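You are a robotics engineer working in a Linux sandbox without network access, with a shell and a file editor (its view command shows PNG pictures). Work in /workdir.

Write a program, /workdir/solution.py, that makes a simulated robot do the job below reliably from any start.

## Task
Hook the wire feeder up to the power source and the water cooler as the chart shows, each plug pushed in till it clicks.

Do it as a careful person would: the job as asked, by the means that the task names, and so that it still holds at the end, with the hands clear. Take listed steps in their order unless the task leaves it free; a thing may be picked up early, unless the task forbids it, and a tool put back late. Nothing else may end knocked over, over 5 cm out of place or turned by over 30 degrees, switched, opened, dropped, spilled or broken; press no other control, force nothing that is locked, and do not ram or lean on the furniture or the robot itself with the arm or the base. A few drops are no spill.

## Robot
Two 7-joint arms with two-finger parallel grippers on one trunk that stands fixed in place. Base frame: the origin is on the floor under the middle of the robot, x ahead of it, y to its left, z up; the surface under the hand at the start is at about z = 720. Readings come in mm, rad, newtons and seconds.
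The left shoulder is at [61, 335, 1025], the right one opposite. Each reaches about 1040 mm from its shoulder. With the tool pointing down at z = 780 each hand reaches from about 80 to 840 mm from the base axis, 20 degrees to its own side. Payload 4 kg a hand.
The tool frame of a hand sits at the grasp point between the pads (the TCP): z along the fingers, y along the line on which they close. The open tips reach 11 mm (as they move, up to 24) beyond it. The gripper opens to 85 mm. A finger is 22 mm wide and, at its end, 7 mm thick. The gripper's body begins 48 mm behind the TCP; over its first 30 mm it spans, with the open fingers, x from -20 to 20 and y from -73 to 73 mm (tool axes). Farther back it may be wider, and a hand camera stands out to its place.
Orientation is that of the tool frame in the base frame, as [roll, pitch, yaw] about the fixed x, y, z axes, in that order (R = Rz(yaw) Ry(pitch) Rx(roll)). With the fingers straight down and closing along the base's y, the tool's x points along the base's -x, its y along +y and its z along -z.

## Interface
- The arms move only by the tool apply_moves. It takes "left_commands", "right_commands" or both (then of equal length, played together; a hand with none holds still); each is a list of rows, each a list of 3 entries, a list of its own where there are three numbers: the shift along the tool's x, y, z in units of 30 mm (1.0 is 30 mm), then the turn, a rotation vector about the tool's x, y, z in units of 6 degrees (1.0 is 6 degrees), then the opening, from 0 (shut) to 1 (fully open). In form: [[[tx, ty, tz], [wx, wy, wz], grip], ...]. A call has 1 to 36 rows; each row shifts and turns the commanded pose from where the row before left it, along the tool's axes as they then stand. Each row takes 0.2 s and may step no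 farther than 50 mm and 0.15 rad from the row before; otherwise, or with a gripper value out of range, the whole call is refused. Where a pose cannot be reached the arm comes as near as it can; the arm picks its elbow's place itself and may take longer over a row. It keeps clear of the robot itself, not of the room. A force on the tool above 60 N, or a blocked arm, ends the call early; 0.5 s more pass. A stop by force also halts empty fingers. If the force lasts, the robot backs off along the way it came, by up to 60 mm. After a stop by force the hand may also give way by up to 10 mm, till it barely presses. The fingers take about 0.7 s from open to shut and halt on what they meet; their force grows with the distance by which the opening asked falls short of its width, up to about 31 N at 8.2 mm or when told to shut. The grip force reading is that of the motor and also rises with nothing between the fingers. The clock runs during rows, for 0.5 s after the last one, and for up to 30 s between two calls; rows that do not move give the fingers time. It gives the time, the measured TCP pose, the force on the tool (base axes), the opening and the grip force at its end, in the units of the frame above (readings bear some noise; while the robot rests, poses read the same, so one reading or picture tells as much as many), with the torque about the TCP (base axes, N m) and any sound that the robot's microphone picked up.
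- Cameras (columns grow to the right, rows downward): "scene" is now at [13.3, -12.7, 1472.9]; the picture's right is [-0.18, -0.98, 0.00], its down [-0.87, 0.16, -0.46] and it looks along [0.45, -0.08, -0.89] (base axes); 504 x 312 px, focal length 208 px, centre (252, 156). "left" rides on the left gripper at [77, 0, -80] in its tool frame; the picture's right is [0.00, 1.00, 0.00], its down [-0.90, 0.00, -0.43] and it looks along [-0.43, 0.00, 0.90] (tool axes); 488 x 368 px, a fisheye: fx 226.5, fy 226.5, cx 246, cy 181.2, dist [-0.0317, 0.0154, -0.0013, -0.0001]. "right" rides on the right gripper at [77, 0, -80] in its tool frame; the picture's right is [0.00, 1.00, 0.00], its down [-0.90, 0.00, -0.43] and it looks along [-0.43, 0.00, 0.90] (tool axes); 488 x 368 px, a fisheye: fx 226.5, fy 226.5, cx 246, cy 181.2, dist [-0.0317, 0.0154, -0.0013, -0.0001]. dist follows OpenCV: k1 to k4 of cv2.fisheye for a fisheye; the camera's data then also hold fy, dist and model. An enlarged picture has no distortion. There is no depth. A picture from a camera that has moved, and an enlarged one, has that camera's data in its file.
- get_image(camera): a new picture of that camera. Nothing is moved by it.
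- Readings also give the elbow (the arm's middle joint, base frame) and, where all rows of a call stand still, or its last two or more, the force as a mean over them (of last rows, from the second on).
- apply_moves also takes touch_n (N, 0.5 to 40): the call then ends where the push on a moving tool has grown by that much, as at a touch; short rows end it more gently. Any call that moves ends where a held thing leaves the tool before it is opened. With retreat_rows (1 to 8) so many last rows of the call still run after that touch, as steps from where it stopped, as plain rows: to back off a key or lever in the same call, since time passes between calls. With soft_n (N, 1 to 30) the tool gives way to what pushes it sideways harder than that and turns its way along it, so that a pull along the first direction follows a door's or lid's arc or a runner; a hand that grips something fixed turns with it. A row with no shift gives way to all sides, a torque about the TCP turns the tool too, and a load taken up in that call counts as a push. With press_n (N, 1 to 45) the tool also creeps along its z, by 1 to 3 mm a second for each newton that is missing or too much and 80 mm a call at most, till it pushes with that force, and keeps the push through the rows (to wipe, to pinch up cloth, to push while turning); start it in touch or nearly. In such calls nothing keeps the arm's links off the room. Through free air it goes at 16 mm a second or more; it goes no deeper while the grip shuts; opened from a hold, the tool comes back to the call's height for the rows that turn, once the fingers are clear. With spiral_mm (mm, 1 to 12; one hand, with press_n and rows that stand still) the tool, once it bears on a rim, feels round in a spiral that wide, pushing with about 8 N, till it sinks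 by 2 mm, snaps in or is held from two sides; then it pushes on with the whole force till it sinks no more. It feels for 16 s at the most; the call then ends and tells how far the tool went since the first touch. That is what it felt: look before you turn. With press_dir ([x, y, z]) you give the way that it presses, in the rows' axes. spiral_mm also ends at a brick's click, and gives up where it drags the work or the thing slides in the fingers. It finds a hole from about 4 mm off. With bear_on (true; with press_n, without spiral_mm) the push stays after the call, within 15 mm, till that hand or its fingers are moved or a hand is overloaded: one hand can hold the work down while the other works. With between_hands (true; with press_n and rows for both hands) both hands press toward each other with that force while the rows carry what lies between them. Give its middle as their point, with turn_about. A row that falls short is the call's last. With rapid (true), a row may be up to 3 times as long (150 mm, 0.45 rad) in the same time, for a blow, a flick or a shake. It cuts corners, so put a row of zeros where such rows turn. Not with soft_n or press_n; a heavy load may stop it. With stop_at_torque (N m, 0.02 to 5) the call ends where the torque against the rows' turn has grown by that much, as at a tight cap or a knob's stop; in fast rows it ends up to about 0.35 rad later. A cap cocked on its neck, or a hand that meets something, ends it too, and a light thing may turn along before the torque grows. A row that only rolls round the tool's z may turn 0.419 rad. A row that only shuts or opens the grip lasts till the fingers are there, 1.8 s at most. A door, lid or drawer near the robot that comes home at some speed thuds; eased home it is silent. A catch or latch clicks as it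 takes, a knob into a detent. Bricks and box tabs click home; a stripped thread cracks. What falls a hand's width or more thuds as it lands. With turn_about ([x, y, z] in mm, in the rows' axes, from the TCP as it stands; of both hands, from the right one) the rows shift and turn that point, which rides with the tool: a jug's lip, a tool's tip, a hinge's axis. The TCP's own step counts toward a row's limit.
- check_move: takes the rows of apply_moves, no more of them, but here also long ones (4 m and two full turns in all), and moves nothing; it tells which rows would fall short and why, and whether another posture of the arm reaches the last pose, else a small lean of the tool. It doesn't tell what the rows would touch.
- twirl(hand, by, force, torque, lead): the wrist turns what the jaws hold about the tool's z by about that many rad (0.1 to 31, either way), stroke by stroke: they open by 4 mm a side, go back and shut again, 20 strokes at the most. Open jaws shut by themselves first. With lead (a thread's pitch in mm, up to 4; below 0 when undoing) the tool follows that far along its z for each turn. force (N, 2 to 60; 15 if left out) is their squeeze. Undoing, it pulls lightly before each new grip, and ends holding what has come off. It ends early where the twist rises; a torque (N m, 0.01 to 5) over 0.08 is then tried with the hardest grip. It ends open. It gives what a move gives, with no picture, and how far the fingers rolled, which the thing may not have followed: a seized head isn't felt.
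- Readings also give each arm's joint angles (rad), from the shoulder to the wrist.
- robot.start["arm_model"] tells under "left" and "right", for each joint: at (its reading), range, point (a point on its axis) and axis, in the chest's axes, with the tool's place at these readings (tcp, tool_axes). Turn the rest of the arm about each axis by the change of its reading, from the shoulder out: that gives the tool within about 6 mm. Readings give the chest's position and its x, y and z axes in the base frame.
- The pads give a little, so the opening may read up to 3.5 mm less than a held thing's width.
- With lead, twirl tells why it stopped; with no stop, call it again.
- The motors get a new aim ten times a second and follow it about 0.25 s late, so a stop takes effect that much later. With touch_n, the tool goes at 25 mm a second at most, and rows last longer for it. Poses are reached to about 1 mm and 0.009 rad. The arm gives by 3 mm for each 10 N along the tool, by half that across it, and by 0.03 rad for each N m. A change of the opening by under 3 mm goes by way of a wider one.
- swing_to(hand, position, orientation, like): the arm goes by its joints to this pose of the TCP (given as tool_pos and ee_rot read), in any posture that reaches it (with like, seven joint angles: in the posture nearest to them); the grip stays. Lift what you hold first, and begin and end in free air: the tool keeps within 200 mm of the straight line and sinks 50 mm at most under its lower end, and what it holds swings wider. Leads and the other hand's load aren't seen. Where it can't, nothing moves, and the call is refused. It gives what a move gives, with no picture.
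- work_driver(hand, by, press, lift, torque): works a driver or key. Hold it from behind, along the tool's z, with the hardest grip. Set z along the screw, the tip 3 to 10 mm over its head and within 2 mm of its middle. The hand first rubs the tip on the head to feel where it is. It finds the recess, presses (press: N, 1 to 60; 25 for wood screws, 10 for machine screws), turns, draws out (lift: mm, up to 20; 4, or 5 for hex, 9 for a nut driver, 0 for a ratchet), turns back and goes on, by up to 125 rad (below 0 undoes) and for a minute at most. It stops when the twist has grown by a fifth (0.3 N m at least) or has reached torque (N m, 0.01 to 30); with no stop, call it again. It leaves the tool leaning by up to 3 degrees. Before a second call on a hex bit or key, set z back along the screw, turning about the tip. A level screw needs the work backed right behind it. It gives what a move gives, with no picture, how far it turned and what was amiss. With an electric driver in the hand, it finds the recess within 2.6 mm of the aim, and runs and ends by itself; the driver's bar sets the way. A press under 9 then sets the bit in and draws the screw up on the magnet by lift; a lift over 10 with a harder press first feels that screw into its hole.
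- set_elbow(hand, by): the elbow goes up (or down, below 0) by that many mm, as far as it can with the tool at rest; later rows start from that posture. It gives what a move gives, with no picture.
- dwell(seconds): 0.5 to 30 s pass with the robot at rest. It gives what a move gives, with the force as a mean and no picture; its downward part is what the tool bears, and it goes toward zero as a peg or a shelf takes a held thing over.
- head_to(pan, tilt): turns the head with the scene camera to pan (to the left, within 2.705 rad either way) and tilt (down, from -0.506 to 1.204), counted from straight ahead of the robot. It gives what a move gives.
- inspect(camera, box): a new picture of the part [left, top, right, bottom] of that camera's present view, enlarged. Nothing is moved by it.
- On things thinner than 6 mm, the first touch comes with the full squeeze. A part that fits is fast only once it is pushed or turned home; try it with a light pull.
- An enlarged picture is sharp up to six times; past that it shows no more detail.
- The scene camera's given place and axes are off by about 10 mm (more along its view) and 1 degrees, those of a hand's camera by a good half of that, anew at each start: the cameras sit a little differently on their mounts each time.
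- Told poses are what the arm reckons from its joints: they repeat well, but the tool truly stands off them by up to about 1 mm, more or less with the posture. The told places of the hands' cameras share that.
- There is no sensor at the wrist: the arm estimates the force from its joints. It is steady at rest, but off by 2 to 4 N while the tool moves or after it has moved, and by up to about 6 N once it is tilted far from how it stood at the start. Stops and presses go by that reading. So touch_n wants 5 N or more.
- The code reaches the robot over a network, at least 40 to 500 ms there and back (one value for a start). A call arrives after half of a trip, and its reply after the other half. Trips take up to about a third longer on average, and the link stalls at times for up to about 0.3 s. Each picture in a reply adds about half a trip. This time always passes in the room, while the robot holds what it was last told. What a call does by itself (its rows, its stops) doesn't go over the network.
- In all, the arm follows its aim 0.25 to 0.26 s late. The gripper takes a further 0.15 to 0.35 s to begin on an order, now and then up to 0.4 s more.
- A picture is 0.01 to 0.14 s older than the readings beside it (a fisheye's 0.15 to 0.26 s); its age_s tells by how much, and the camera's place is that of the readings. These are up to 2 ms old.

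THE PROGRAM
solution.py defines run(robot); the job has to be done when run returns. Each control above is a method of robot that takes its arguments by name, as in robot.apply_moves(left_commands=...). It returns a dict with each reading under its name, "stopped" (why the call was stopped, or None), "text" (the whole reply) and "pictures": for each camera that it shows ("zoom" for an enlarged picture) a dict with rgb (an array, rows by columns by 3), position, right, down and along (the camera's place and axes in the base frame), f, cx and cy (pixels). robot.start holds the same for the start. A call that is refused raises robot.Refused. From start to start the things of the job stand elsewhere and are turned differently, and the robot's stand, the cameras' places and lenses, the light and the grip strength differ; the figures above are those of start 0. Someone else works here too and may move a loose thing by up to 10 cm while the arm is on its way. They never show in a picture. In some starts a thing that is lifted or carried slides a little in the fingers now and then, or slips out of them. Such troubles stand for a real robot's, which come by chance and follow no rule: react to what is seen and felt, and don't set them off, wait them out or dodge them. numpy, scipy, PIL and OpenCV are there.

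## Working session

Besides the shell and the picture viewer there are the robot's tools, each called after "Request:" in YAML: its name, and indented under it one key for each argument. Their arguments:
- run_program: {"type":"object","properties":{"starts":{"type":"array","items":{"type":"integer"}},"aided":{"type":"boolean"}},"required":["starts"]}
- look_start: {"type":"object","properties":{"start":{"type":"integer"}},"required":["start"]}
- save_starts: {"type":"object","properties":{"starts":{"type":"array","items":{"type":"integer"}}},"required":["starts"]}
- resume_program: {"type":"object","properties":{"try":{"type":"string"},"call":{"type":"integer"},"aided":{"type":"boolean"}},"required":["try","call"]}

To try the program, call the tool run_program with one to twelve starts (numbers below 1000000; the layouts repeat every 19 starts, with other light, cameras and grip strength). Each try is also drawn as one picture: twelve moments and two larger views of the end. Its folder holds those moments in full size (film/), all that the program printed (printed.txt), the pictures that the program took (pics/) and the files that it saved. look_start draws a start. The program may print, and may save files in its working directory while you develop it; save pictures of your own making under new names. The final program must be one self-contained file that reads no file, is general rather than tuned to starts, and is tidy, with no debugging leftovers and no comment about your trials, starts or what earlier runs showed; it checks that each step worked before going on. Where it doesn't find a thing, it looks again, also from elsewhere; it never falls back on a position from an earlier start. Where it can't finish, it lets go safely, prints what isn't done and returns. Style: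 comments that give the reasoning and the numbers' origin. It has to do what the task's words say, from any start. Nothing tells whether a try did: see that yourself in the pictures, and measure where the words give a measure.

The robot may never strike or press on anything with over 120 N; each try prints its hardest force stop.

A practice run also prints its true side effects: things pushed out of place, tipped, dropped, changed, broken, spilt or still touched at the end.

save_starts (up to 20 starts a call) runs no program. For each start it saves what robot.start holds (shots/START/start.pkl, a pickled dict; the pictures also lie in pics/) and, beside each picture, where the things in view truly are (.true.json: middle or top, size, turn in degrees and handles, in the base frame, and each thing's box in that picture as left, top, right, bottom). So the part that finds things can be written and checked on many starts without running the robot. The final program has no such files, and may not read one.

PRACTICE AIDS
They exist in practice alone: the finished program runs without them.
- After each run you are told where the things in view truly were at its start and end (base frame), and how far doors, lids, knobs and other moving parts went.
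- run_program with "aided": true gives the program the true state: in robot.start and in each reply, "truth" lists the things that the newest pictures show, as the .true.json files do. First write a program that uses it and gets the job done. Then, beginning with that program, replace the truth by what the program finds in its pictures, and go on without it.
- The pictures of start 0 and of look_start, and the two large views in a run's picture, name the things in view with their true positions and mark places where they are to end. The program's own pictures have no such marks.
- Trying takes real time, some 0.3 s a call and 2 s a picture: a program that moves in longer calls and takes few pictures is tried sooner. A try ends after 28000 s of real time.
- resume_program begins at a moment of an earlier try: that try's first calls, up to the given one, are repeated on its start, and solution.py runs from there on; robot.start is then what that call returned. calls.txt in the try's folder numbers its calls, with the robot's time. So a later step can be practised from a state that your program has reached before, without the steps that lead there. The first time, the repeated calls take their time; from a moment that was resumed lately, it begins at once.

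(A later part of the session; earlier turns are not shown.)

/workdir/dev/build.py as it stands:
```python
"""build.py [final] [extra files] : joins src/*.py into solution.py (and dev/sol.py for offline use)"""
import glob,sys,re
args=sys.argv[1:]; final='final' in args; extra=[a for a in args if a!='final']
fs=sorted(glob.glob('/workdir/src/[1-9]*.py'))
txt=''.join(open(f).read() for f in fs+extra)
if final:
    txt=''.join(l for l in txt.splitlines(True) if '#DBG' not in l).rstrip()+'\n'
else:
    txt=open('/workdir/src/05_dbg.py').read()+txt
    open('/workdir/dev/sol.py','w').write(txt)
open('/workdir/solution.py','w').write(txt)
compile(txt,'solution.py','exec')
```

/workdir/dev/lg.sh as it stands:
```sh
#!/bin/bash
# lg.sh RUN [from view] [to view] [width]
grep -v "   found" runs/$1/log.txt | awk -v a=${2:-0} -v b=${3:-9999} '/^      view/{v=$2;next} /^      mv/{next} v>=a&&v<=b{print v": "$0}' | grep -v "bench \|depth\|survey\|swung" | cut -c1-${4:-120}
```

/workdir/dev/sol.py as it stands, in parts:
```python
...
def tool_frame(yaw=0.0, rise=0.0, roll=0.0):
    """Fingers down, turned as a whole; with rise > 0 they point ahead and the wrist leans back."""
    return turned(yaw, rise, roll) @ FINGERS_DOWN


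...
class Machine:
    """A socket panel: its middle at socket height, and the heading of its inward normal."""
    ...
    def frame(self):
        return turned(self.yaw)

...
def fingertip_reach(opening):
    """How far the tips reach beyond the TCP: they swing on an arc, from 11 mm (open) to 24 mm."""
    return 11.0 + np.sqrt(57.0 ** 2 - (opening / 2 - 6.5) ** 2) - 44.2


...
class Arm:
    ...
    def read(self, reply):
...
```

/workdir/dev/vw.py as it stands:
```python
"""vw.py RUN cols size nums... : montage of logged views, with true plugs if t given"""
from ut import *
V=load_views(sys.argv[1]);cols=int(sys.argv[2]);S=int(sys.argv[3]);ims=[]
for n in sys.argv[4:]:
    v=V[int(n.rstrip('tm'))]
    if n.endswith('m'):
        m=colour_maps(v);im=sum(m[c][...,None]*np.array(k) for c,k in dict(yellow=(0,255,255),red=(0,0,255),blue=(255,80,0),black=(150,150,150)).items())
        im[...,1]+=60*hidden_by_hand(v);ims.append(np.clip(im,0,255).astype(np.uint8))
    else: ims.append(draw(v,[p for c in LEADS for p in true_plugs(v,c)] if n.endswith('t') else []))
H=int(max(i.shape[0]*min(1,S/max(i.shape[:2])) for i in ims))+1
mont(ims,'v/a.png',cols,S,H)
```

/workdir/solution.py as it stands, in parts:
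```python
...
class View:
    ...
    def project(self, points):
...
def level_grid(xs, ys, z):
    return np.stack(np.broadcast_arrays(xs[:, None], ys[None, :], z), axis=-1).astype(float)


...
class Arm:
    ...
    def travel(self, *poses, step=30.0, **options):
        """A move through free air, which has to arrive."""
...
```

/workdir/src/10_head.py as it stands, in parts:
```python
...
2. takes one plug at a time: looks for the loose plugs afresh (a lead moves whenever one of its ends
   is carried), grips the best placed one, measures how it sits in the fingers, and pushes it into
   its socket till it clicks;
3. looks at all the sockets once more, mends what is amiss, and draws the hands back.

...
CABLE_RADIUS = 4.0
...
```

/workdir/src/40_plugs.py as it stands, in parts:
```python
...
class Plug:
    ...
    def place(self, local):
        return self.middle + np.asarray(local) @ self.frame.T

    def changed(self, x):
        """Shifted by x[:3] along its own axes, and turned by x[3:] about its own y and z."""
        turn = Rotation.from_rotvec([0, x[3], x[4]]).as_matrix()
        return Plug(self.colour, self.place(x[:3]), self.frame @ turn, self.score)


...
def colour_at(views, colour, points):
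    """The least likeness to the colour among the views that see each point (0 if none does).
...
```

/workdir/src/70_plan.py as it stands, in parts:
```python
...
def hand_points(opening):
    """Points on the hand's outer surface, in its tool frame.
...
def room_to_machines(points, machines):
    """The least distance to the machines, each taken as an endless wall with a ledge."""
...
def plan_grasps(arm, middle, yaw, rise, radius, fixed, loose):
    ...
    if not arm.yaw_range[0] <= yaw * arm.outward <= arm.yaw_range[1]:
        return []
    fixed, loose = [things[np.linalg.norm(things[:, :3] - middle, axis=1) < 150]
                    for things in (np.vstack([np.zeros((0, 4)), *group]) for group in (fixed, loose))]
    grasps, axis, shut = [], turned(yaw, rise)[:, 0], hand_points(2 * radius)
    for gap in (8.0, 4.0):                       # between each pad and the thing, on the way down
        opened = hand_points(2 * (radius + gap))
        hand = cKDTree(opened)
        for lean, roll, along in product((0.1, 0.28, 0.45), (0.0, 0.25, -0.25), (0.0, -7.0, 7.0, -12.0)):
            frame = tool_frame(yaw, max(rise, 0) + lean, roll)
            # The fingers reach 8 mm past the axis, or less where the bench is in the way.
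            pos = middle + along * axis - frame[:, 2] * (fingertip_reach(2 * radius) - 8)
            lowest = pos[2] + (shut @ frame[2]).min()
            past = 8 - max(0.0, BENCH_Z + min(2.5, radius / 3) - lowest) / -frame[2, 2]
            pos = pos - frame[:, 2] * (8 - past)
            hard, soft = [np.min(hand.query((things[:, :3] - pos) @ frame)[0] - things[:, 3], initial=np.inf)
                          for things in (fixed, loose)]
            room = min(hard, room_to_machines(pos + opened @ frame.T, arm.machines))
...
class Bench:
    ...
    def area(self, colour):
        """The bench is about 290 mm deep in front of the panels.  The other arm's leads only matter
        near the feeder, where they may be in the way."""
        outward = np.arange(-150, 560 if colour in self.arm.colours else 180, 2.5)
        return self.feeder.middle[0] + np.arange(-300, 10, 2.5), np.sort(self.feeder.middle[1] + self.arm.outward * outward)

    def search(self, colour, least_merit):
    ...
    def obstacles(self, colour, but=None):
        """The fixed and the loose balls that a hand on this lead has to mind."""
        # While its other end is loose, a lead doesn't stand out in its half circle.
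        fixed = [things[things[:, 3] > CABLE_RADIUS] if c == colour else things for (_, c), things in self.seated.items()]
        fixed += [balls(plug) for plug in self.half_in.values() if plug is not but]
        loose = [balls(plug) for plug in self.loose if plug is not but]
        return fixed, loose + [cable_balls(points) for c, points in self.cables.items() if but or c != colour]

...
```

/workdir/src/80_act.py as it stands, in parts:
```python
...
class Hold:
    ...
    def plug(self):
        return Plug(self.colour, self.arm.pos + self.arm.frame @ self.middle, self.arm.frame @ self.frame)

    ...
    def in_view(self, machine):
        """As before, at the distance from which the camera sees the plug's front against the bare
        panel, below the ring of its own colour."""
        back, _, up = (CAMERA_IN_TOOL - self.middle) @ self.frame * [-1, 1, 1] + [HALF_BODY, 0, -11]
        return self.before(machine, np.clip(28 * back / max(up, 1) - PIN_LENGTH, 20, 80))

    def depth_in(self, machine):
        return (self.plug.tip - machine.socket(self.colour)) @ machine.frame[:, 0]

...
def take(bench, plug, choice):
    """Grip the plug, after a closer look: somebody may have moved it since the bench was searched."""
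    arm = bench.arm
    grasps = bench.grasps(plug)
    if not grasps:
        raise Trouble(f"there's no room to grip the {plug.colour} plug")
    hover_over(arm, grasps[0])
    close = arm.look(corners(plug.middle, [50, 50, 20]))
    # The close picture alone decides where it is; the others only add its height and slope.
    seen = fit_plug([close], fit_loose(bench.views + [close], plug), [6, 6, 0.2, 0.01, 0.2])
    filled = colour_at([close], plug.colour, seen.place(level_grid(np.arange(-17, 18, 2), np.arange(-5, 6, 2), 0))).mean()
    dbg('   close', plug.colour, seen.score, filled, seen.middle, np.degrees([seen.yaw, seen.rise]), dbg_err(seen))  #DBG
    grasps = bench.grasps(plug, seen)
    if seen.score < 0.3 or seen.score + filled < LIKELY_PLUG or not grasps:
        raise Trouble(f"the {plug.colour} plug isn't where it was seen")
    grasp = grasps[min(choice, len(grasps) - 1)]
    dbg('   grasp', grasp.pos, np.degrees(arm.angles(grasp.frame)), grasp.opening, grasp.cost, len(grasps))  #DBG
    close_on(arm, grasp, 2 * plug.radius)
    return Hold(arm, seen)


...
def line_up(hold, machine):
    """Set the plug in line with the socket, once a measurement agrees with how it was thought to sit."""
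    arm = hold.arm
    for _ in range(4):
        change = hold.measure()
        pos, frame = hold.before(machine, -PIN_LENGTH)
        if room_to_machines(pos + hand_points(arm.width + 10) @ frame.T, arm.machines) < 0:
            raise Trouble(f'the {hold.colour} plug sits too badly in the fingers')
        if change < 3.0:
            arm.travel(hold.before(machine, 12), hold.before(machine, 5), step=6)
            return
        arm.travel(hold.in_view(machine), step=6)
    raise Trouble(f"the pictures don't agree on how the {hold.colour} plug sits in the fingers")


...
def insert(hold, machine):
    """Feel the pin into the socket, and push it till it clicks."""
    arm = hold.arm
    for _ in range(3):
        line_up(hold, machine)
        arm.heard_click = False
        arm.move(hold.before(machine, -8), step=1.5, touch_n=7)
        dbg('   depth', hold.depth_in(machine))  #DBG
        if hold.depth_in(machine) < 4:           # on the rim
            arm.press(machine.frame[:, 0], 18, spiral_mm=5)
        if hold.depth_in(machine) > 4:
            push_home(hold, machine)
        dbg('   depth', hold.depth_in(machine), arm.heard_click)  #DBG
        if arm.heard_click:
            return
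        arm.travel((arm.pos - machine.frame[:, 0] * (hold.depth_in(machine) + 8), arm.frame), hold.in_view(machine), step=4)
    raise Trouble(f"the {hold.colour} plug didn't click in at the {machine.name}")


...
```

Request:
run_program:
  starts: [216,235,254,204,223,242]
  aided: true

```text
start 216: the program ran to its end; ended at 521 s after 292 calls; force stops 0; side effects: none; picture: runs/020_start216/film.png
truly, at the start (base frame, mm): black power lead middle [440.0, 181.0, 725.0]; black power lead plug middle [579.0, 325.0, 731.0], turned -93.0 degrees; black power lead plug middle [561.0, 21.0, 731.0], turned -93.0 degrees; yellow control lead middle [541.0, 86.0, 724.0]; yellow control lead plug middle [587.0, 184.0, 730.0], turned -65.0 degrees; yellow control lead plug middle [651.0, 43.0, 730.0], turned -65.0 degrees; blue hose middle [469.0, -130.0, 724.0]; blue hose plug middle [542.0, -310.0, 729.0], turned -106.0 degrees; blue hose plug middle [645.0, -29.0, 729.0], turned -108.0 degrees; red hose middle [613.0, -128.0, 725.0]; red hose plug middle [578.0, -229.0, 729.0], turned -155.0 degrees; red hose plug middle [701.0, -186.0, 729.0], turned -170.0 degrees
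truly, at the end (base frame, mm): black power lead middle [567.0, 192.0, 747.0]; black power lead plug middle [694.0, 345.0, 770.0], turned -90.0 degrees; black power lead plug middle [694.0, 40.0, 770.0], turned -90.0 degrees; yellow control lead middle [612.0, 195.0, 766.0]; yellow control lead plug middle [694.0, 265.0, 770.0], turned -90.0 degrees; yellow control lead plug middle [694.0, 110.0, 771.0], turned -90.0 degrees; blue hose middle [568.0, -183.0, 745.0]; blue hose plug middle [695.0, -335.0, 770.0], turned -90.0 degrees; blue hose plug middle [695.0, -30.0, 770.0], turned -90.0 degrees; red hose middle [612.0, -176.0, 762.0]; red hose plug middle [694.0, -254.0, 769.0], turned -91.0 degrees; red hose plug middle [694.0, -100.0, 770.0], turned -90.0 degrees
Setback: the red plug isn't seen home in the water cooler.
Setback: the red plug isn't seen home in the water cooler.
All eight plugs are clicked in.

start 235: the program ran to its end; ended at 608 s after 330 calls; force stops 0; side effects: none; picture: runs/020_start235/film.png
truly, at the start (base frame, mm): black power lead middle [440.0, 181.0, 725.0]; black power lead plug middle [579.0, 325.0, 731.0], turned -93.0 degrees; black power lead plug middle [561.0, 21.0, 731.0], turned -93.0 degrees; yellow control lead middle [541.0, 86.0, 724.0]; yellow control lead plug middle [587.0, 184.0, 730.0], turned -65.0 degrees; yellow control lead plug middle [651.0, 43.0, 730.0], turned -65.0 degrees; blue hose middle [469.0, -130.0, 724.0]; blue hose plug middle [542.0, -310.0, 729.0], turned -106.0 degrees; blue hose plug middle [645.0, -29.0, 729.0], turned -108.0 degrees; red hose middle [613.0, -128.0, 725.0]; red hose plug middle [578.0, -229.0, 729.0], turned -155.0 degrees; red hose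 plug middle [701.0, -186.0, 729.0], turned -170.0 degrees; hook-up chart middle [888.0, 10.0, 960.0], turned -93.0 degrees
truly, at the end (base frame, mm): black power lead middle [567.0, 193.0, 746.0]; black power lead plug middle [694.0, 345.0, 769.0], turned -90.0 degrees; black power lead plug middle [694.0, 40.0, 770.0], turned -90.0 degrees; yellow control lead middle [611.0, 195.0, 767.0]; yellow control lead plug middle [694.0, 265.0, 771.0], turned -89.0 degrees; yellow control lead plug middle [694.0, 110.0, 771.0], turned -90.0 degrees; blue hose middle [568.0, -182.0, 744.0]; blue hose plug middle [695.0, -335.0, 770.0], turned -90.0 degrees; blue hose plug middle [694.0, -30.0, 770.0], turned -90.0 degrees; red hose middle [612.0, -177.0, 764.0]; red hose plug middle [694.0, -255.0, 770.0], turned -90.0 degrees; red hose plug middle [694.0, -99.0, 770.0], turned -90.0 degrees
Setback: the yellow plug isn't seen home in the wire feeder.
Setback: the black plug isn't seen home in the wire feeder.
Setback: the blue plug didn't click in at the wire feeder.
All eight plugs are clicked in.

start 254: the program ran to its end; ended at 563 s after 324 calls; force stops 0; side effects: none; picture: runs/020_start254/film.png
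truly, at the start (base frame, mm): black power lead middle [440.0, 181.0, 725.0]; black power lead plug middle [579.0, 325.0, 731.0], turned -93.0 degrees; black power lead plug middle [561.0, 21.0, 731.0], turned -93.0 degrees; yellow control lead middle [541.0, 86.0, 724.0]; yellow control lead plug middle [587.0, 184.0, 730.0], turned -65.0 degrees; yellow control lead plug middle [651.0, 43.0, 730.0], turned -65.0 degrees; blue hose middle [469.0, -130.0, 724.0]; blue hose plug middle [542.0, -310.0, 729.0], turned -106.0 degrees; blue hose plug middle [645.0, -29.0, 729.0], turned -108.0 degrees; red hose middle [613.0, -128.0, 725.0]; red hose plug middle [578.0, -229.0, 729.0], turned -155.0 degrees; red hose plug middle [701.0, -186.0, 729.0], turned -170.0 degrees; hook-up chart middle [888.0, 10.0, 960.0], turned -93.0 degrees
truly, at the end (base frame, mm): black power lead middle [567.0, 193.0, 746.0]; black power lead plug middle [694.0, 345.0, 769.0], turned -90.0 degrees; black power lead plug middle [694.0, 40.0, 770.0], turned -90.0 degrees; yellow control lead middle [612.0, 195.0, 767.0]; yellow control lead plug middle [694.0, 265.0, 771.0], turned -90.0 degrees; yellow control lead plug middle [694.0, 110.0, 771.0], turned -90.0 degrees; blue hose middle [568.0, -182.0, 741.0]; blue hose plug middle [694.0, -335.0, 769.0], turned -90.0 degrees; blue hose plug middle [694.0, -29.0, 769.0], turned -91.0 degrees; red hose middle [613.0, -177.0, 762.0]; red hose plug middle [694.0, -255.0, 769.0], turned -90.0 degrees; red hose plug middle [694.0, -99.0, 770.0], turned -91.0 degrees
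Setback: the black plug isn't seen home in the wire feeder.
Setback: the red plug isn't seen home in the water cooler.
Setback: the blue plug isn't seen home in the wire feeder.
Setback: the blue plug isn't seen home in the water cooler.
All eight plugs are clicked in.

start 204: the program ran to its end; ended at 617 s after 375 calls; force stops 0; side effects: none; picture: runs/020_start204/film.png
truly, at the start (base frame, mm): black power lead middle [351.0, 236.0, 727.0]; black power lead plug middle [484.0, 396.0, 731.0], turned -87.0 degrees; black power lead plug middle [476.0, 90.0, 731.0], turned -85.0 degrees; yellow control lead middle [335.0, 141.0, 724.0]; yellow control lead plug middle [432.0, 197.0, 730.0], turned -103.0 degrees; yellow control lead plug middle [398.0, 45.0, 730.0], turned -106.0 degrees; blue hose middle [378.0, -137.0, 724.0]; blue hose plug middle [496.0, -300.0, 729.0], turned -95.0 degrees; blue hose plug middle [520.0, 4.0, 729.0], turned -95.0 degrees; red hose middle [409.0, -157.0, 725.0]; red hose plug middle [495.0, -230.0, 729.0], turned -87.0 degrees; red hose plug middle [487.0, -75.0, 729.0], turned -87.0 degrees; hook-up chart middle [770.0, 45.0, 960.0], turned -94.0 degrees
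truly, at the end (base frame, mm): black power lead middle [485.0, 253.0, 760.0]; black power lead plug middle [594.0, 396.0, 770.0], turned -91.0 degrees; black power lead plug middle [594.0, 90.0, 770.0], turned -90.0 degrees; yellow control lead middle [510.0, 235.0, 763.0]; yellow control lead plug middle [594.0, 314.0, 770.0], turned -89.0 degrees; yellow control lead plug middle [594.0, 160.0, 771.0], turned -90.0 degrees; blue hose middle [468.0, -133.0, 744.0]; blue hose plug middle [595.0, -285.0, 770.0], turned -90.0 degrees; blue hose plug middle [594.0, 20.0, 769.0], turned -90.0 degrees; red hose middle [512.0, -127.0, 765.0]; red hose plug middle [595.0, -205.0, 770.0], turned -90.0 degrees; red hose plug middle [595.0, -50.0, 770.0], turned -90.0 degrees
Not plugged in: yellow at the power source.

start 223: the program ran to its end; ended at 934 s after 520 calls; force stops 0; side effects: none; picture: runs/020_start223/film.png
truly, at the start (base frame, mm): black power lead middle [351.0, 236.0, 727.0]; black power lead plug middle [484.0, 396.0, 731.0], turned -87.0 degrees; black power lead plug middle [476.0, 90.0, 731.0], turned -85.0 degrees; yellow control lead middle [335.0, 141.0, 724.0]; yellow control lead plug middle [432.0, 197.0, 730.0], turned -103.0 degrees; yellow control lead plug middle [398.0, 45.0, 730.0], turned -106.0 degrees; blue hose middle [378.0, -137.0, 724.0]; blue hose plug middle [496.0, -300.0, 729.0], turned -95.0 degrees; blue hose plug middle [520.0, 4.0, 729.0], turned -95.0 degrees; red hose middle [409.0, -157.0, 725.0]; red hose plug middle [495.0, -230.0, 729.0], turned -87.0 degrees; red hose plug middle [487.0, -75.0, 729.0], turned -87.0 degrees; hook-up chart middle [770.0, 45.0, 960.0], turned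 -94.0 degrees
truly, at the end (base frame, mm): black power lead middle [485.0, 252.0, 759.0]; black power lead plug middle [594.0, 396.0, 770.0], turned -91.0 degrees; black power lead plug middle [594.0, 90.0, 770.0], turned -90.0 degrees; yellow control lead middle [511.0, 236.0, 762.0]; yellow control lead plug middle [594.0, 314.0, 770.0], turned -89.0 degrees; yellow control lead plug middle [594.0, 160.0, 771.0], turned -90.0 degrees; blue hose middle [468.0, -132.0, 745.0]; blue hose plug middle [594.0, -285.0, 770.0], turned -90.0 degrees; blue hose plug middle [594.0, 20.0, 770.0], turned -90.0 degrees; red hose middle [514.0, -129.0, 765.0]; red hose plug middle [594.0, -205.0, 770.0], turned -89.0 degrees; red hose plug middle [594.0, -50.0, 770.0], turned -90.0 degrees
Setback: the yellow plug isn't seen home in the wire feeder.
Setback: the red plug isn't seen home in the wire feeder.
Setback: the red plug isn't seen home in the water cooler.
Setback: the red plug isn't seen home in the water cooler.
Setback: the red plug isn't seen home in the water cooler.
Setback: the blue plug isn't seen home in the water cooler.
Setback: the blue plug isn't seen home in the water cooler.
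Setback: the blue plug isn't seen home in the water cooler.
All eight plugs are clicked in.

start 242: the program ran to its end; ended at 900 s after 448 calls; force stops 0; side effects: none; picture: runs/020_start242/film.png
truly, at the start (base frame, mm): black power lead middle [351.0, 236.0, 727.0]; black power lead plug middle [484.0, 396.0, 731.0], turned -87.0 degrees; black power lead plug middle [476.0, 90.0, 731.0], turned -85.0 degrees; yellow control lead middle [335.0, 141.0, 724.0]; yellow control lead plug middle [432.0, 197.0, 730.0], turned -103.0 degrees; yellow control lead plug middle [398.0, 45.0, 730.0], turned -106.0 degrees; blue hose middle [378.0, -137.0, 724.0]; blue hose plug middle [496.0, -300.0, 729.0], turned -95.0 degrees; blue hose plug middle [520.0, 4.0, 729.0], turned -95.0 degrees; red hose middle [409.0, -157.0, 725.0]; red hose plug middle [495.0, -230.0, 729.0], turned -87.0 degrees; red hose plug middle [487.0, -75.0, 729.0], turned -87.0 degrees; hook-up chart middle [770.0, 45.0, 960.0], turned -94.0 degrees
truly, at the end (base frame, mm): black power lead middle [485.0, 253.0, 758.0]; black power lead plug middle [594.0, 395.0, 770.0], turned -91.0 degrees; black power lead plug middle [594.0, 90.0, 769.0], turned -90.0 degrees; yellow control lead middle [511.0, 236.0, 761.0]; yellow control lead plug middle [594.0, 314.0, 770.0], turned -89.0 degrees; yellow control lead plug middle [594.0, 160.0, 770.0], turned -90.0 degrees; blue hose middle [468.0, -133.0, 742.0]; blue hose plug middle [594.0, -285.0, 769.0], turned -90.0 degrees; blue hose plug middle [594.0, 20.0, 769.0], turned -90.0 degrees; red hose middle [512.0, -127.0, 764.0]; red hose plug middle [594.0, -205.0, 770.0], turned -90.0 degrees; red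 hose plug middle [594.0, -50.0, 770.0], turned -90.0 degrees
Setback: the black plug isn't seen home in the power source.
Setback: the yellow plug isn't seen home in the power source.
Setback: the yellow plug isn't seen home in the power source.
All eight plugs are clicked in.
```

```bash
cd /workdir; python3 dev/anom.py 020_start204 020_start235 020_start242 020_start223| cut -c1-170; bash dev/lg.sh 020_start204 70 200 130 | tail -40
```

```text
020_start204 held 0.81 8 gaps -1.7..1.5 spirals 4
   v70 [blue water cooler] gap wire feeder blue -1.31 0.88 ERR [ 0.8  0.4  0.8  0.1 -1. ]
   v73 [blue water cooler] TROUBLE injected false alarm
   v90 [blue water cooler] TROUBLE injected false alarm
   v95 [black power source] gap power source black 1.47 0.86 ERR [-0.7  0.3  0.7  0.2  0. ]
   v97 [black power source] TROUBLE injected false alarm
   v98 [black power source] TROUBLE injected false alarm
   v100 [black power source] gap wire feeder black -1.7 0.84 ERR [ 2.5 -0.2  0.7  0.1  0. ]
   v120 [red water cooler] TROUBLE injected false alarm
020_start223 held 0.76 16 gaps -1.1..12.6 spirals 5
   v38 [yellow wire feeder] TROUBLE injected half in -0.79
   v39 [yellow wire feeder] gap wire feeder yellow 12.55 0.14 ERR [ 19.8  -1.1  40.2 -14.3   1. ]
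   v39 [yellow wire feeder] TROUBLE the yellow plug isn't seen home in the wire feeder
   v56 [red wire feeder] TROUBLE injected half in 0.21
   v57 [red wire feeder] gap wire feeder red 0.0 0.0 ERR [18.2 12.4 41.8 15.1  0. ]
   v57 [red wire feeder] TROUBLE the red plug isn't seen home in the wire feeder
   v68 [red water cooler] TROUBLE injected half in -1.15
   v69 [red water cooler] gap water cooler red 7.36 0.3 ERR [ 5.5  3.8 40.8  5.4  0. ]
   v69 [red water cooler] TROUBLE the red plug isn't seen home in the water cooler
   v74 [red water cooler] TROUBLE injected half in 0.28
   v75 [red water cooler] gap water cooler red 7.64 0.29 ERR [ 6.2  3.5 40.8  5.3  0. ]
   v75 [red water cooler] TROUBLE the red plug isn't seen home in the water cooler
   v78 [red water cooler] cable grasp [ 512.1  -199.09  746.06] [-20.3    5.73  -0.  ] 24.0 3.42
   v83 [red water cooler] TROUBLE injected half in 0.62
   v84 [red water cooler] gap water cooler red 0.0 0.0 ERR [ 15.8 -55.1  40.8 -37.9   0. ]
   v84 [red water cooler] TROUBLE the red plug isn't seen home in the water cooler
   v101 [blue water cooler] TROUBLE injected half in -1.63
   v102 [blue water cooler] gap water cooler blue 9.65 0.3 ERR [ 4.3  2.7 41.8  1.5  0. ]
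   v102 [blue water cooler] TROUBLE the blue plug isn't seen home in the water cooler
   v107 [blue water cooler] TROUBLE injected half in 0.36
   v108 [blue water cooler] gap water cooler blue 9.47 0.29 ERR [ 5.5  0.1 41.8  0.5 -0. ]
   v108 [blue water cooler] TROUBLE the blue plug isn't seen home in the water cooler
   v111 [blue water cooler] cable grasp [ 417.76 -240.18  746.06] [-69.46   5.73   0.  ] 24.0 3.42
   v114 [blue water cooler] cable grasp [ 458.69 -214.69  746.06] [18.26  5.73  0.  ] 24.0 3.42
   v119 [blue water cooler] TROUBLE injected half in -0.03
   v120 [blue water cooler] gap water cooler blue 0.0 0.0 ERR [ 12.9 -17.1  41.8  -3.9   0. ]
   v120 [blue water cooler] TROUBLE the blue plug isn't seen home in the water cooler
   v127 [blue water cooler] TROUBLE injected false alarm
   v138 [blue wire feeder] mv 834s r [590.7  21.  786.8] [-0.2  8.8 -0.3] F [-23.8  -9.1   8.7] w 18.4 {'press_n': 23, 'press_dir': [-0.9873684863657683, 0.00654314561222
   v142 [blue wire feeder] TROUBLE injected false alarm
   v151 [red water cooler] mv 900s r [ 586.9 -204.9  786. ] [ 0.8  8.6 -0.1] F [-24.6  -1.5   8.7] w 19.0 {'press_n': 23, 'press_dir': [-0.9876285376240064, -0.0118467858
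020_start235 held 0.66 13 gaps -0.6..12.8 spirals 3
   v26 [yellow wire feeder] TROUBLE injected half in -0.06
   v27 [yellow wire feeder] gap wire feeder yellow -0.01 0.02 ERR [ 22.4  -9.1  40.5 -20.2  -0. ]
   v27 [yellow wire feeder] TROUBLE the yellow plug isn't seen home in the wire feeder
   v44 [black wire feeder] TROUBLE injected half in -0.04
   v45 [black wire feeder] gap wire feeder black 12.83 0.14 ERR [  6.5  -4.1  39.5 -10.8  -0. ]
   v45 [black wire feeder] TROUBLE the black plug isn't seen home in the wire feeder
   v60 [black power source] cable grasp [ 663.24 -100.58  746.06] [-24.65   5.73   0.  ] 24.0 3.42
   v70 [red water cooler] grasp [ 563.21 -277.06  748.36] [-55.17  16.14   0.  ] 26.48 7.7 40
   v77 [blue wire feeder] depth 12.1 False
   v78 [blue wire feeder] depth 12.46 False
   v79 [blue wire feeder] depth 11.76 False
   v79 [blue wire feeder] TROUBLE the blue plug didn't click in at the wire feeder
020_start242 held 0.48 10 gaps -0.6..8.1 spirals 6
   v32 [black power source] TROUBLE injected half in 0.1
   v33 [black power source] gap power source black 8.13 0.09 ERR [ 6.8 15.4 39.1  6.7  0. ]
   v33 [black power source] TROUBLE the black plug isn't seen home in the power source
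   v38 [black power source] held black 0.48 [-0.57 -0.68  0.54] 0.15 ERR [-0.9 -0.9  0.5 -0.4  0.1]
   v50 [yellow power source] TROUBLE injected half in 0.68
   v51 [yellow power source] gap power source yellow 0.0 0.0 ERR [ 96.9  -5.3  39.1 -27.1   0. ]
   v51 [yellow power source] TROUBLE the yellow plug isn't seen home in the power source
   v57 [yellow power source] TROUBLE injected false alarm
   v57 [yellow power source] TROUBLE the yellow plug isn't seen home in the power source
   v87 [blue water cooler] TROUBLE injected false alarm
   v94 [blue water cooler] TROUBLE injected false alarm
   v108 [blue wire feeder] TROUBLE injected false alarm
   v120 [blue water cooler] TROUBLE injected false alarm
   v122 [blue water cooler] TROUBLE injected false alarm
83:    gap wire feeder blue -0.71 0.91 ERR [ 0.2 -0.7  1.8  0.1 -1. ]
84:    gap wire feeder red 1.02 0.91 ERR [-1.5  0.5  0.8 -0.   0. ]
85:    gap water cooler red -0.78 0.91 ERR [ 0.6 -0.9  0.9 -0.  -0. ]
86:    gap water cooler blue -0.08 0.91 ERR [-0.8 -0.9  0.8  0.4  0. ]
87:    gap wire feeder black -0.29 0.84 ERR [1.1 1.1 0.7 0.1 0. ]
88:    gap wire feeder yellow -0.25 0.9 ERR [ 1.   0.6 -0.2 -0.1  1. ]
89:    gap power source yellow 0.48 0.84 ERR [ 0.   0.8  0.8 -1.1 -0. ]
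90:    gap power source black 0.53 0.86 ERR [ 0.2  0.9  1.7 -0.  -1. ]
90: TROUBLE injected false alarm
93: connect black power source
94:    close black 0.68 1.0 [598.8  396.15 770.69] [-1.36  3.33] ERR [ 4.9  0.3  1.4 -0.4  2.3]
94:    grasp [589.35 396.38 785.71] [-1.36  9.06  0.  ] 38.17 0.77 46
95:    gap power source black 1.47 0.86 ERR [-0.7  0.3  0.7  0.2  0. ]
96:    gap wire feeder blue 0.2 0.91 ERR [-0.7 -0.7  1.8  0.1 -1. ]
97:    gap wire feeder red 0.31 0.91 ERR [-0.8 -1.1  0.8 -0.   0. ]
97: TROUBLE injected false alarm
98:    gap water cooler red -0.35 0.91 ERR [ 0.2 -1.4  0.9 -0.  -0. ]
98: TROUBLE injected false alarm
99:    gap water cooler blue 0.61 0.91 ERR [-1.5 -1.1  0.8  0.4  0. ]
100:    gap wire feeder black -1.7 0.84 ERR [ 2.5 -0.2  0.7  0.1  0. ]
101:    gap wire feeder yellow -0.07 0.9 ERR [ 0.8 -0.2 -0.2 -0.1  1. ]
102:    gap power source yellow 0.32 0.81 ERR [ 0.2  0.1  0.8 -1.1 -0. ]
103:    gap power source black 0.45 0.86 ERR [0.3 0.3 0.7 0.1 0. ]
106: connect red wire feeder
107:    close red 0.67 1.0 [597.92 -50.48 770.98] [0.02 4.76] ERR [ 4.  -0.5  0.6  0.   4.8]
107:    grasp [588.08 -50.49 785.87] [ 0.02 10.49  0.  ] 34.48 0.77 45
108:    gap wire feeder red 0.09 0.91 ERR [-1.6 -0.8  0.8  0.1  0. ]
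111: connect red water cooler
112:    close red 0.71 1.0 [ 597.71 -206.74  772.7 ] [-0.    3.25] ERR [ 3.9 -1.7  2.5 -0.   3.2]
112:    grasp [ 588.26 -206.74  787.84] [-0.    8.98 -0.  ] 34.48 0.77 46
113:    gap water cooler red 0.8 0.91 ERR [-2.  -1.2  0.9 -0.2 -0. ]
114:    gap wire feeder blue -0.11 0.91 ERR [-0.4 -0.3  1.8  0.1 -1. ]
115:    gap wire feeder red 0.3 0.91 ERR [-1.8 -0.5  0.8  0.1  0. ]
116:    gap water cooler red -0.66 0.91 ERR [-0.5 -1.4  0.9 -0.1 -0. ]
117:    gap water cooler blue -0.03 0.91 ERR [-0.9 -1.2  0.8  0.4  0. ]
118:    gap wire feeder black -0.35 0.86 ERR [1.1 0.7 0.7 0.  0. ]
119:    gap wire feeder yellow 0.43 0.9 ERR [ 0.3  0.8 -0.2 -0.1  1. ]
120:    gap power source yellow 0.3 0.83 ERR [ 0.2  1.   0.8 -1.2 -0. ]
120: TROUBLE injected false alarm
121:    gap power source black 0.41 0.86 ERR [0.3 1.6 0.7 0.1 0. ]
```

```bash
cd /workdir; awk '/view 75$/,/view 86$/' runs/020_start235/log.txt | grep -v "found" | sed "s/'press_dir': \[[^]]*\]//" | cut -c1-230; python3 dev/vw.py 020_start235 3 450 76t 77t 78t 79t 80 84t
```

```text
      view 75
bench right [('power source', 'black'), ('power source', 'yellow'), ('water cooler', 'red'), ('wire feeder', 'black'), ('wire feeder', 'red'), ('wire feeder', 'yellow')]
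   choose [('blue', 'wire ', False, set()), ('blue', 'water', False, set())]
connect blue wire feeder
      mv 437s r [637.  -16.7 837.2] [-17.7   5.7  -0.1] F [-0.4  1.8 -0.8] w 26.9   
      view 76
   close blue 0.95 1.0 [647.46 -21.54 729.74] [-17.6    0.06] ERR [2.2 1.2 0.7 0.4 0.1]
   grasp [652.45 -23.12 747.22] [-17.6    5.79   0.  ] 26.48 2.1 22
      mv 438s r [646.2 -20.9 817.2] [-17.6   5.7   0. ] F [ 0.   0.8 -0.2] w 26.9   
      mv 443s r [653.6 -23.  747. ] [-17.6   5.7   0. ] F [-0.7  1.1 -0.4] w 26.9 {'touch_n': 8}  
      mv 444s r [653.6 -22.9 747.2] [-17.6   5.7   0. ] F [-0.5  0.8 -0.3] w 18.5   
      mv 448s r [668.5 -30.  787. ] [-0.   5.6 -0.1] F [-0.6  0.7 -2. ] w 18.5 {'touch_n': 12}  
      view 77
   held blue 0.91 [-0.83  0.37  0.32] 0.14 ERR [ 2.4  0.3  0.9 -0.1  0.1]
      mv 449s r [685.4 -29.9 786.8] [-0.1  5.5 -0.1] F [-1.5  2.1 -0.5] w 18.5   
      mv 452s r [694.8 -29.2 788.1] [ 0.   5.7 -0.1] F [0.4 1.  0.3] w 18.5 {'touch_n': 7} stopped in row 9 (right hand): the force on the tool changed by as much as was asked; the  
   depth 4.76
      mv 455s r [702.4 -28.9 788.4] [ 0.1  4.7 -0.3] F [-17.8  -2.3   7.2] w 18.5 {'press_n': 18, }  
      mv 458s r [702.6 -28.9 788.5] [ 0.1  4.2 -0.4] F [-23.6  -3.8   8.5] w 18.5 {'press_n': 23, }  
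   depth 12.1 False
      mv 460s r [680.1 -31.3 784.9] [-0.   6.5  0.2] F [ 0.2  1.6 -0.2] w 18.5   
      mv 462s r [668.5 -30.1 787. ] [0.5 6.1 0.2] F [ 0.2  1.5 -0.4] w 18.5   
      view 78
   held blue 0.91 [ 0.32 -0.07 -0.08] 0.21 ERR [ 1.8  1.2  0.7  0.4 -0.2]
      mv 464s r [683.9 -29.7 786.9] [0.5 5.6 0.3] F [-1.3  2.2  0.2] w 18.5   
      mv 466s r [695.6 -29.5 787.9] [0.5 5.4 0.2] F [-4.4 -0.1  1.1] w 18.5 {'touch_n': 7}  
   depth 5.78
      mv 469s r [702.4 -29.4 788.4] [0.4 4.6 0. ] F [-18.1  -5.2   5.3] w 18.5 {'press_n': 18, }  
      mv 472s r [702.6 -29.3 788.5] [ 0.3  4.3 -0.1] F [-22.7  -5.9   6.2] w 18.5 {'press_n': 23, }  
   depth 12.46 False
      mv 475s r [679.4 -31.4 786.9] [0.5 6.7 0.4] F [0.2 1.8 0.1] w 18.5   
      mv 476s r [668.9 -29.4 787. ] [-0.   5.2 -0.1] F [ 0.1  0.9 -0.8] w 18.5   
      view 79
   held blue 0.91 [-0.6   0.5  -0.55] 0.18 ERR [ 2.4  0.4  0.3 -0.2  0.1]
      mv 478s r [684.9 -30.1 787.1] [-0.   5.2 -0.1] F [-0.9  1.6 -1.1] w 18.5   
      mv 480s r [696.3 -29.4 788.2] [0.2 5.1 0. ] F [-4.6  2.2 -0.1] w 18.5 {'touch_n': 7}  
   depth 5.8
      mv 483s r [702.4 -29.2 788.3] [ 0.1  4.3 -0.2] F [-18.9  -2.1   4.4] w 18.5 {'press_n': 18, }  
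      mv 486s r [702.6 -29.1 788.4] [ 0.1  4.  -0.3] F [-22.6  -3.    5.8] w 18.5 {'press_n': 23, }  
   depth 11.76 False
      mv 489s r [680.  -31.6 786.1] [0.1 6.3 0.3] F [ 0.6  1.6 -0.2] w 18.5   
      mv 490s r [670.3 -30.8 788.5] [ 0.4  5.2 -0.2] F [-0.1  2.1  0. ] w 18.5   
TROUBLE the blue plug didn't click in at the wire feeder
      mv 493s r [607.8 -30.9 787.7] [ 0.4  5.2 -0.2] F [1.2 1.3 0.1] w 18.5 {'touch_n': 10}  
      mv 496s r [606.7 -30.6 748.6] [ 0.4  5.1 -0.2] F [0.4 1.5 0.3] w 18.5 {'touch_n': 6}  
      mv 497s r [606.8 -30.7 749. ] [ 0.4  5.1 -0.2] F [0.3 1.4 0.6] w 27.2   
      mv 500s r [598.3 -31.  850.8] [ 0.4  5.2 -0.2] F [-1.3  1.7 -0.8] w 27.2   
      mv 502s r [568.3 -96.1 920.6] [ 0.1 -0.   0.3] F [-0.4  0.4 -0.6] w 85.1   
      view 80
      mv 504s r [ 607.9 -235.7  909.7] [ 0.1 -0.1  0.5] F [-1.2  2.4 -0.2] w 85.1   
      view 81
      mv 506s r [ 628.4 -415.6  919.8] [ 0.1 -0.1  0.5] F [-0.6  1.5  0.6] w 85.1   
      view 82
bench right [('power source', 'black'), ('power source', 'yellow'), ('water cooler', 'red'), ('wire feeder', 'black'), ('wire feeder', 'red'), ('wire feeder', 'yellow')]
   choose [('blue', 'water', False, set()), ('blue', 'wire ', False, set())]
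connect blue wire feeder
      mv 513s r [590.1 -30.7 836.6] [-5.5  5.6  0.1] F [-0.3  1.3 -0.5] w 34.4   
      view 83
   close blue 0.95 1.0 [599.77 -31.13 729.32] [-5.59 -0.1 ] ERR [ 2.8  0.1  0.3 -0.6 -0.1]
   grasp [591.02 -30.27 747.21] [-5.59  5.73 -0.  ] 34.48 0.77 40
      mv 515s r [584.4 -30.2 816.9] [-5.6  5.6  0.2] F [ 0.4  1.6 -0.4] w 34.4   
      mv 519s r [591.3 -30.3 746. ] [-5.5  5.6  0.2] F [0.  1.7 0.7] w 34.4 {'touch_n': 8}  
      mv 520s r [591.5 -30.4 746.5] [-5.6  5.6  0.2] F [-0.2  1.6  0.5] w 18.5   
      mv 525s r [648.3 -30.5 786.7] [0.1 5.8 0.3] F [-0.4  0.1 -1.2] w 18.5 {'touch_n': 12}  
      view 84
   held blue 0.91 [-0.87 -0.06  0.23] 0.2 ERR [ 1.8  0.5  0.8 -0.3  0.3]
      mv 527s r [670.7 -29.8 785.8] [0.4 5.7 0.1] F [-1.9  1.1 -0.4] w 18.5   
      mv 530s r [682.6 -29.3 787.4] [0.5 5.6 0.1] F [-5.2  1.4  1.1] w 18.5 {'touch_n': 7}  
   depth 7.09
      mv 533s r [689.6 -28.9 787.7] [ 0.4  5.2 -0.1] F [-17.3  -1.2   5.6] w 18.5 {'press_n': 18, }  heard: snap
   depth 13.97 True
      mv 534s r [689.7 -29.  787.8] [ 0.4  5.3 -0.1] F [-1.1  2.1 -0.5] w 27.2   
      mv 536s r [690.6 -30.  849.3] [ 0.4  5.3 -0. ] F [ 0.2  1.2 -0.6] w 27.2   
      mv 537s r [698.7 -30.4 849.7] [0.4 0.1 0.3] F [-1.2  0.7 -0.1] w 27.2   
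      mv 538s r [692.1 -30.7 849.7] [-0.1  0.2  0.2] F [-0.9  1.4  0.1] w 27.2   
      view 85
   gap wire feeder blue 0.92 0.91 ERR [ 2.   0.4  0.2 -0.1  0. ]
      mv 541s r [588.1 -25.  949.7] [-0.1  0.2 -0.2] F [-1.4  0.7 -0.2] w 85.1   
      view 86
```

```bash
cd /workdir; python3 - <<'E'
p='src/70_plan.py'; s=open(p).read()
s=s.replace("""        for lean, roll, along in product((0.1, 0.28, 0.45), (0.0, 0.25, -0.25), (0.0, -7.0, 7.0, -12.0)):
""","""        # More than 3 mm ahead of a plug's middle, the pads could meet the panel before it is home.
        for lean, roll, along in product((0.1, 0.28, 0.45), (0.0, 0.25, -0.25), (0.0, -7.0, 3.0, -12.0)):
""")
open(p,'w').write(s)
p='src/80_act.py'; s=open(p).read()
s=s.replace("@ frame.T, arm.machines) < 0:","@ frame.T, arm.machines) < 1.5:")
open(p,'w').write(s)
E
cat > dev/t_room.py <<'E'
from ut import *
m={'a':Machine('wire feeder',[700,0,770])}
for lean in (0.1,0.28,0.45):
  print(lean,[round(room_to_machines((lambda f:np.array([700-21+along,0,770])-f[:,2]*(fingertip_reach(18.5)-8)+hand_points(28.5)@f.T)(tool_frame(0,lean)),m),1) for along in (-12,-7,0,3,7)])
E
python3 dev/build.py; python3 dev/t_room.py; grep -h "   grasp" runs/019*/log.txt | awk '{print $(NF-1)}' | sort -n | uniq -c | sort -k1nr | head -8
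```

```text
0.1 [21.3, 16.3, 9.3, 6.3, 2.3]
0.28 [20.3, 15.3, 8.3, 5.3, 1.3]
0.45 [19.8, 14.8, 7.8, 4.8, 0.8]
     85 0.0
      4 0.77
      1 0.4
      1 2.1
      1 2.97
      1 3.67
      1 3.8
      1 6.06
```

```bash
cd /workdir; python3 dev/build.py final; wc -l solution.py; grep -n "dbg\|DBG" solution.py; awk 'length>120{print FILENAME":"NR": "length}' solution.py; python3 -m pyflakes solution.py 2>&1 | head; python3 - <<'E'
import ast,re
src=open('/workdir/solution.py').read();t=ast.parse(src)
names=[n.name for n in ast.walk(t) if isinstance(n,(ast.FunctionDef,ast.ClassDef))]+[x.id for n in t.body if isinstance(n,ast.Assign) for tg in n.targets for x in ast.walk(tg) if isinstance(x,ast.Name)]
names+=[a.asname or a.name for n in t.body if isinstance(n,(ast.Import,ast.ImportFrom)) for a in n.names]
names+=list({n.attr for n in ast.walk(t) if isinstance(n,ast.Attribute) and isinstance(n.ctx,ast.Store)})
print([n for n in set(names) if len(re.findall(r'\b'+n+r'\b',src))<2])
E
grep -n -i "trial\|start [0-9]\|earlier\|run " solution.py
```

```text
1365 solution.py
solution.py:886: 124
solution.py:932: 122
solution.py:1074: 122
solution.py:1137: 124
python3.13: No module named pyflakes
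[]
318:    limits run midway between the colours measured on the plugs and on the bench.
498:            trial = first.changed(x)
499:            return np.concatenate([np.sum((view.project(trial.place(points)) - edge) * normals, 1) *
500:                                   np.linalg.norm(trial.middle - view.pos) / view.focal[0]
```

```bash
cd /workdir; python3 - <<'E'
def sub(p,a,b):
    s=open(p).read();assert a in s,a;open(p,'w').write(s.replace(a,b))
sub('src/70_plan.py',"""        outward = np.arange(-150, 560 if colour in self.arm.colours else 180, 2.5)
        return self.feeder.middle[0] + np.arange(-300, 10, 2.5), np.sort(self.feeder.middle[1] + self.arm.outward * outward)
""","""        x, y, _ = self.feeder.middle
        outward = np.arange(-150, 560 if colour in self.arm.colours else 180, 2.5)
        return x + np.arange(-300, 10, 2.5), np.sort(y + self.arm.outward * outward)
""")
sub('src/70_plan.py',"""        fixed = [things[things[:, 3] > CABLE_RADIUS] if c == colour else things for (_, c), things in self.seated.items()]
""","""        fixed = [things[things[:, 3] > CABLE_RADIUS] if c == colour else things
                 for (_, c), things in self.seated.items()]
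""")
sub('src/80_act.py',"""    filled = colour_at([close], plug.colour, seen.place(level_grid(np.arange(-17, 18, 2), np.arange(-5, 6, 2), 0))).mean()
""","""    inside = seen.place(level_grid(np.arange(-17, 18, 2), np.arange(-5, 6, 2), 0))
    filled = colour_at([close], plug.colour, inside).mean()
""")
sub('src/80_act.py',"""        arm.travel((arm.pos - machine.frame[:, 0] * (hold.depth_in(machine) + 8), arm.frame), hold.in_view(machine), step=4)
""","""        drawn_out = arm.pos - machine.frame[:, 0] * (hold.depth_in(machine) + 8)
        arm.travel((drawn_out, arm.frame), hold.in_view(machine), step=4)
""")
sub('src/40_plugs.py',"""            trial = first.changed(x)
            return np.concatenate([np.sum((view.project(trial.place(points)) - edge) * normals, 1) *
                                   np.linalg.norm(trial.middle - view.pos) / view.focal[0]""","""            moved = first.changed(x)
            return np.concatenate([np.sum((view.project(moved.place(points)) - edge) * normals, 1) *
                                   np.linalg.norm(moved.middle - view.pos) / view.focal[0]""")
sub('src/10_head.py',"""   is carried), grips the best placed one, measures how it sits in the fingers, and pushes it into
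   its socket till it clicks;
""","""   is carried), grips the best placed one, measures how it sits in the fingers, and pushes it into
   its socket till it clicks; a plug that is hemmed in is first drawn into the open by its cable;
""")
E
python3 dev/build.py final; awk 'length>120{print FILENAME":"NR": "length}' solution.py; grep -c dbg solution.py; md5sum solution.py
```

```text
0
de0ecddb873d59b72d4f85ea61a08648  solution.py
```

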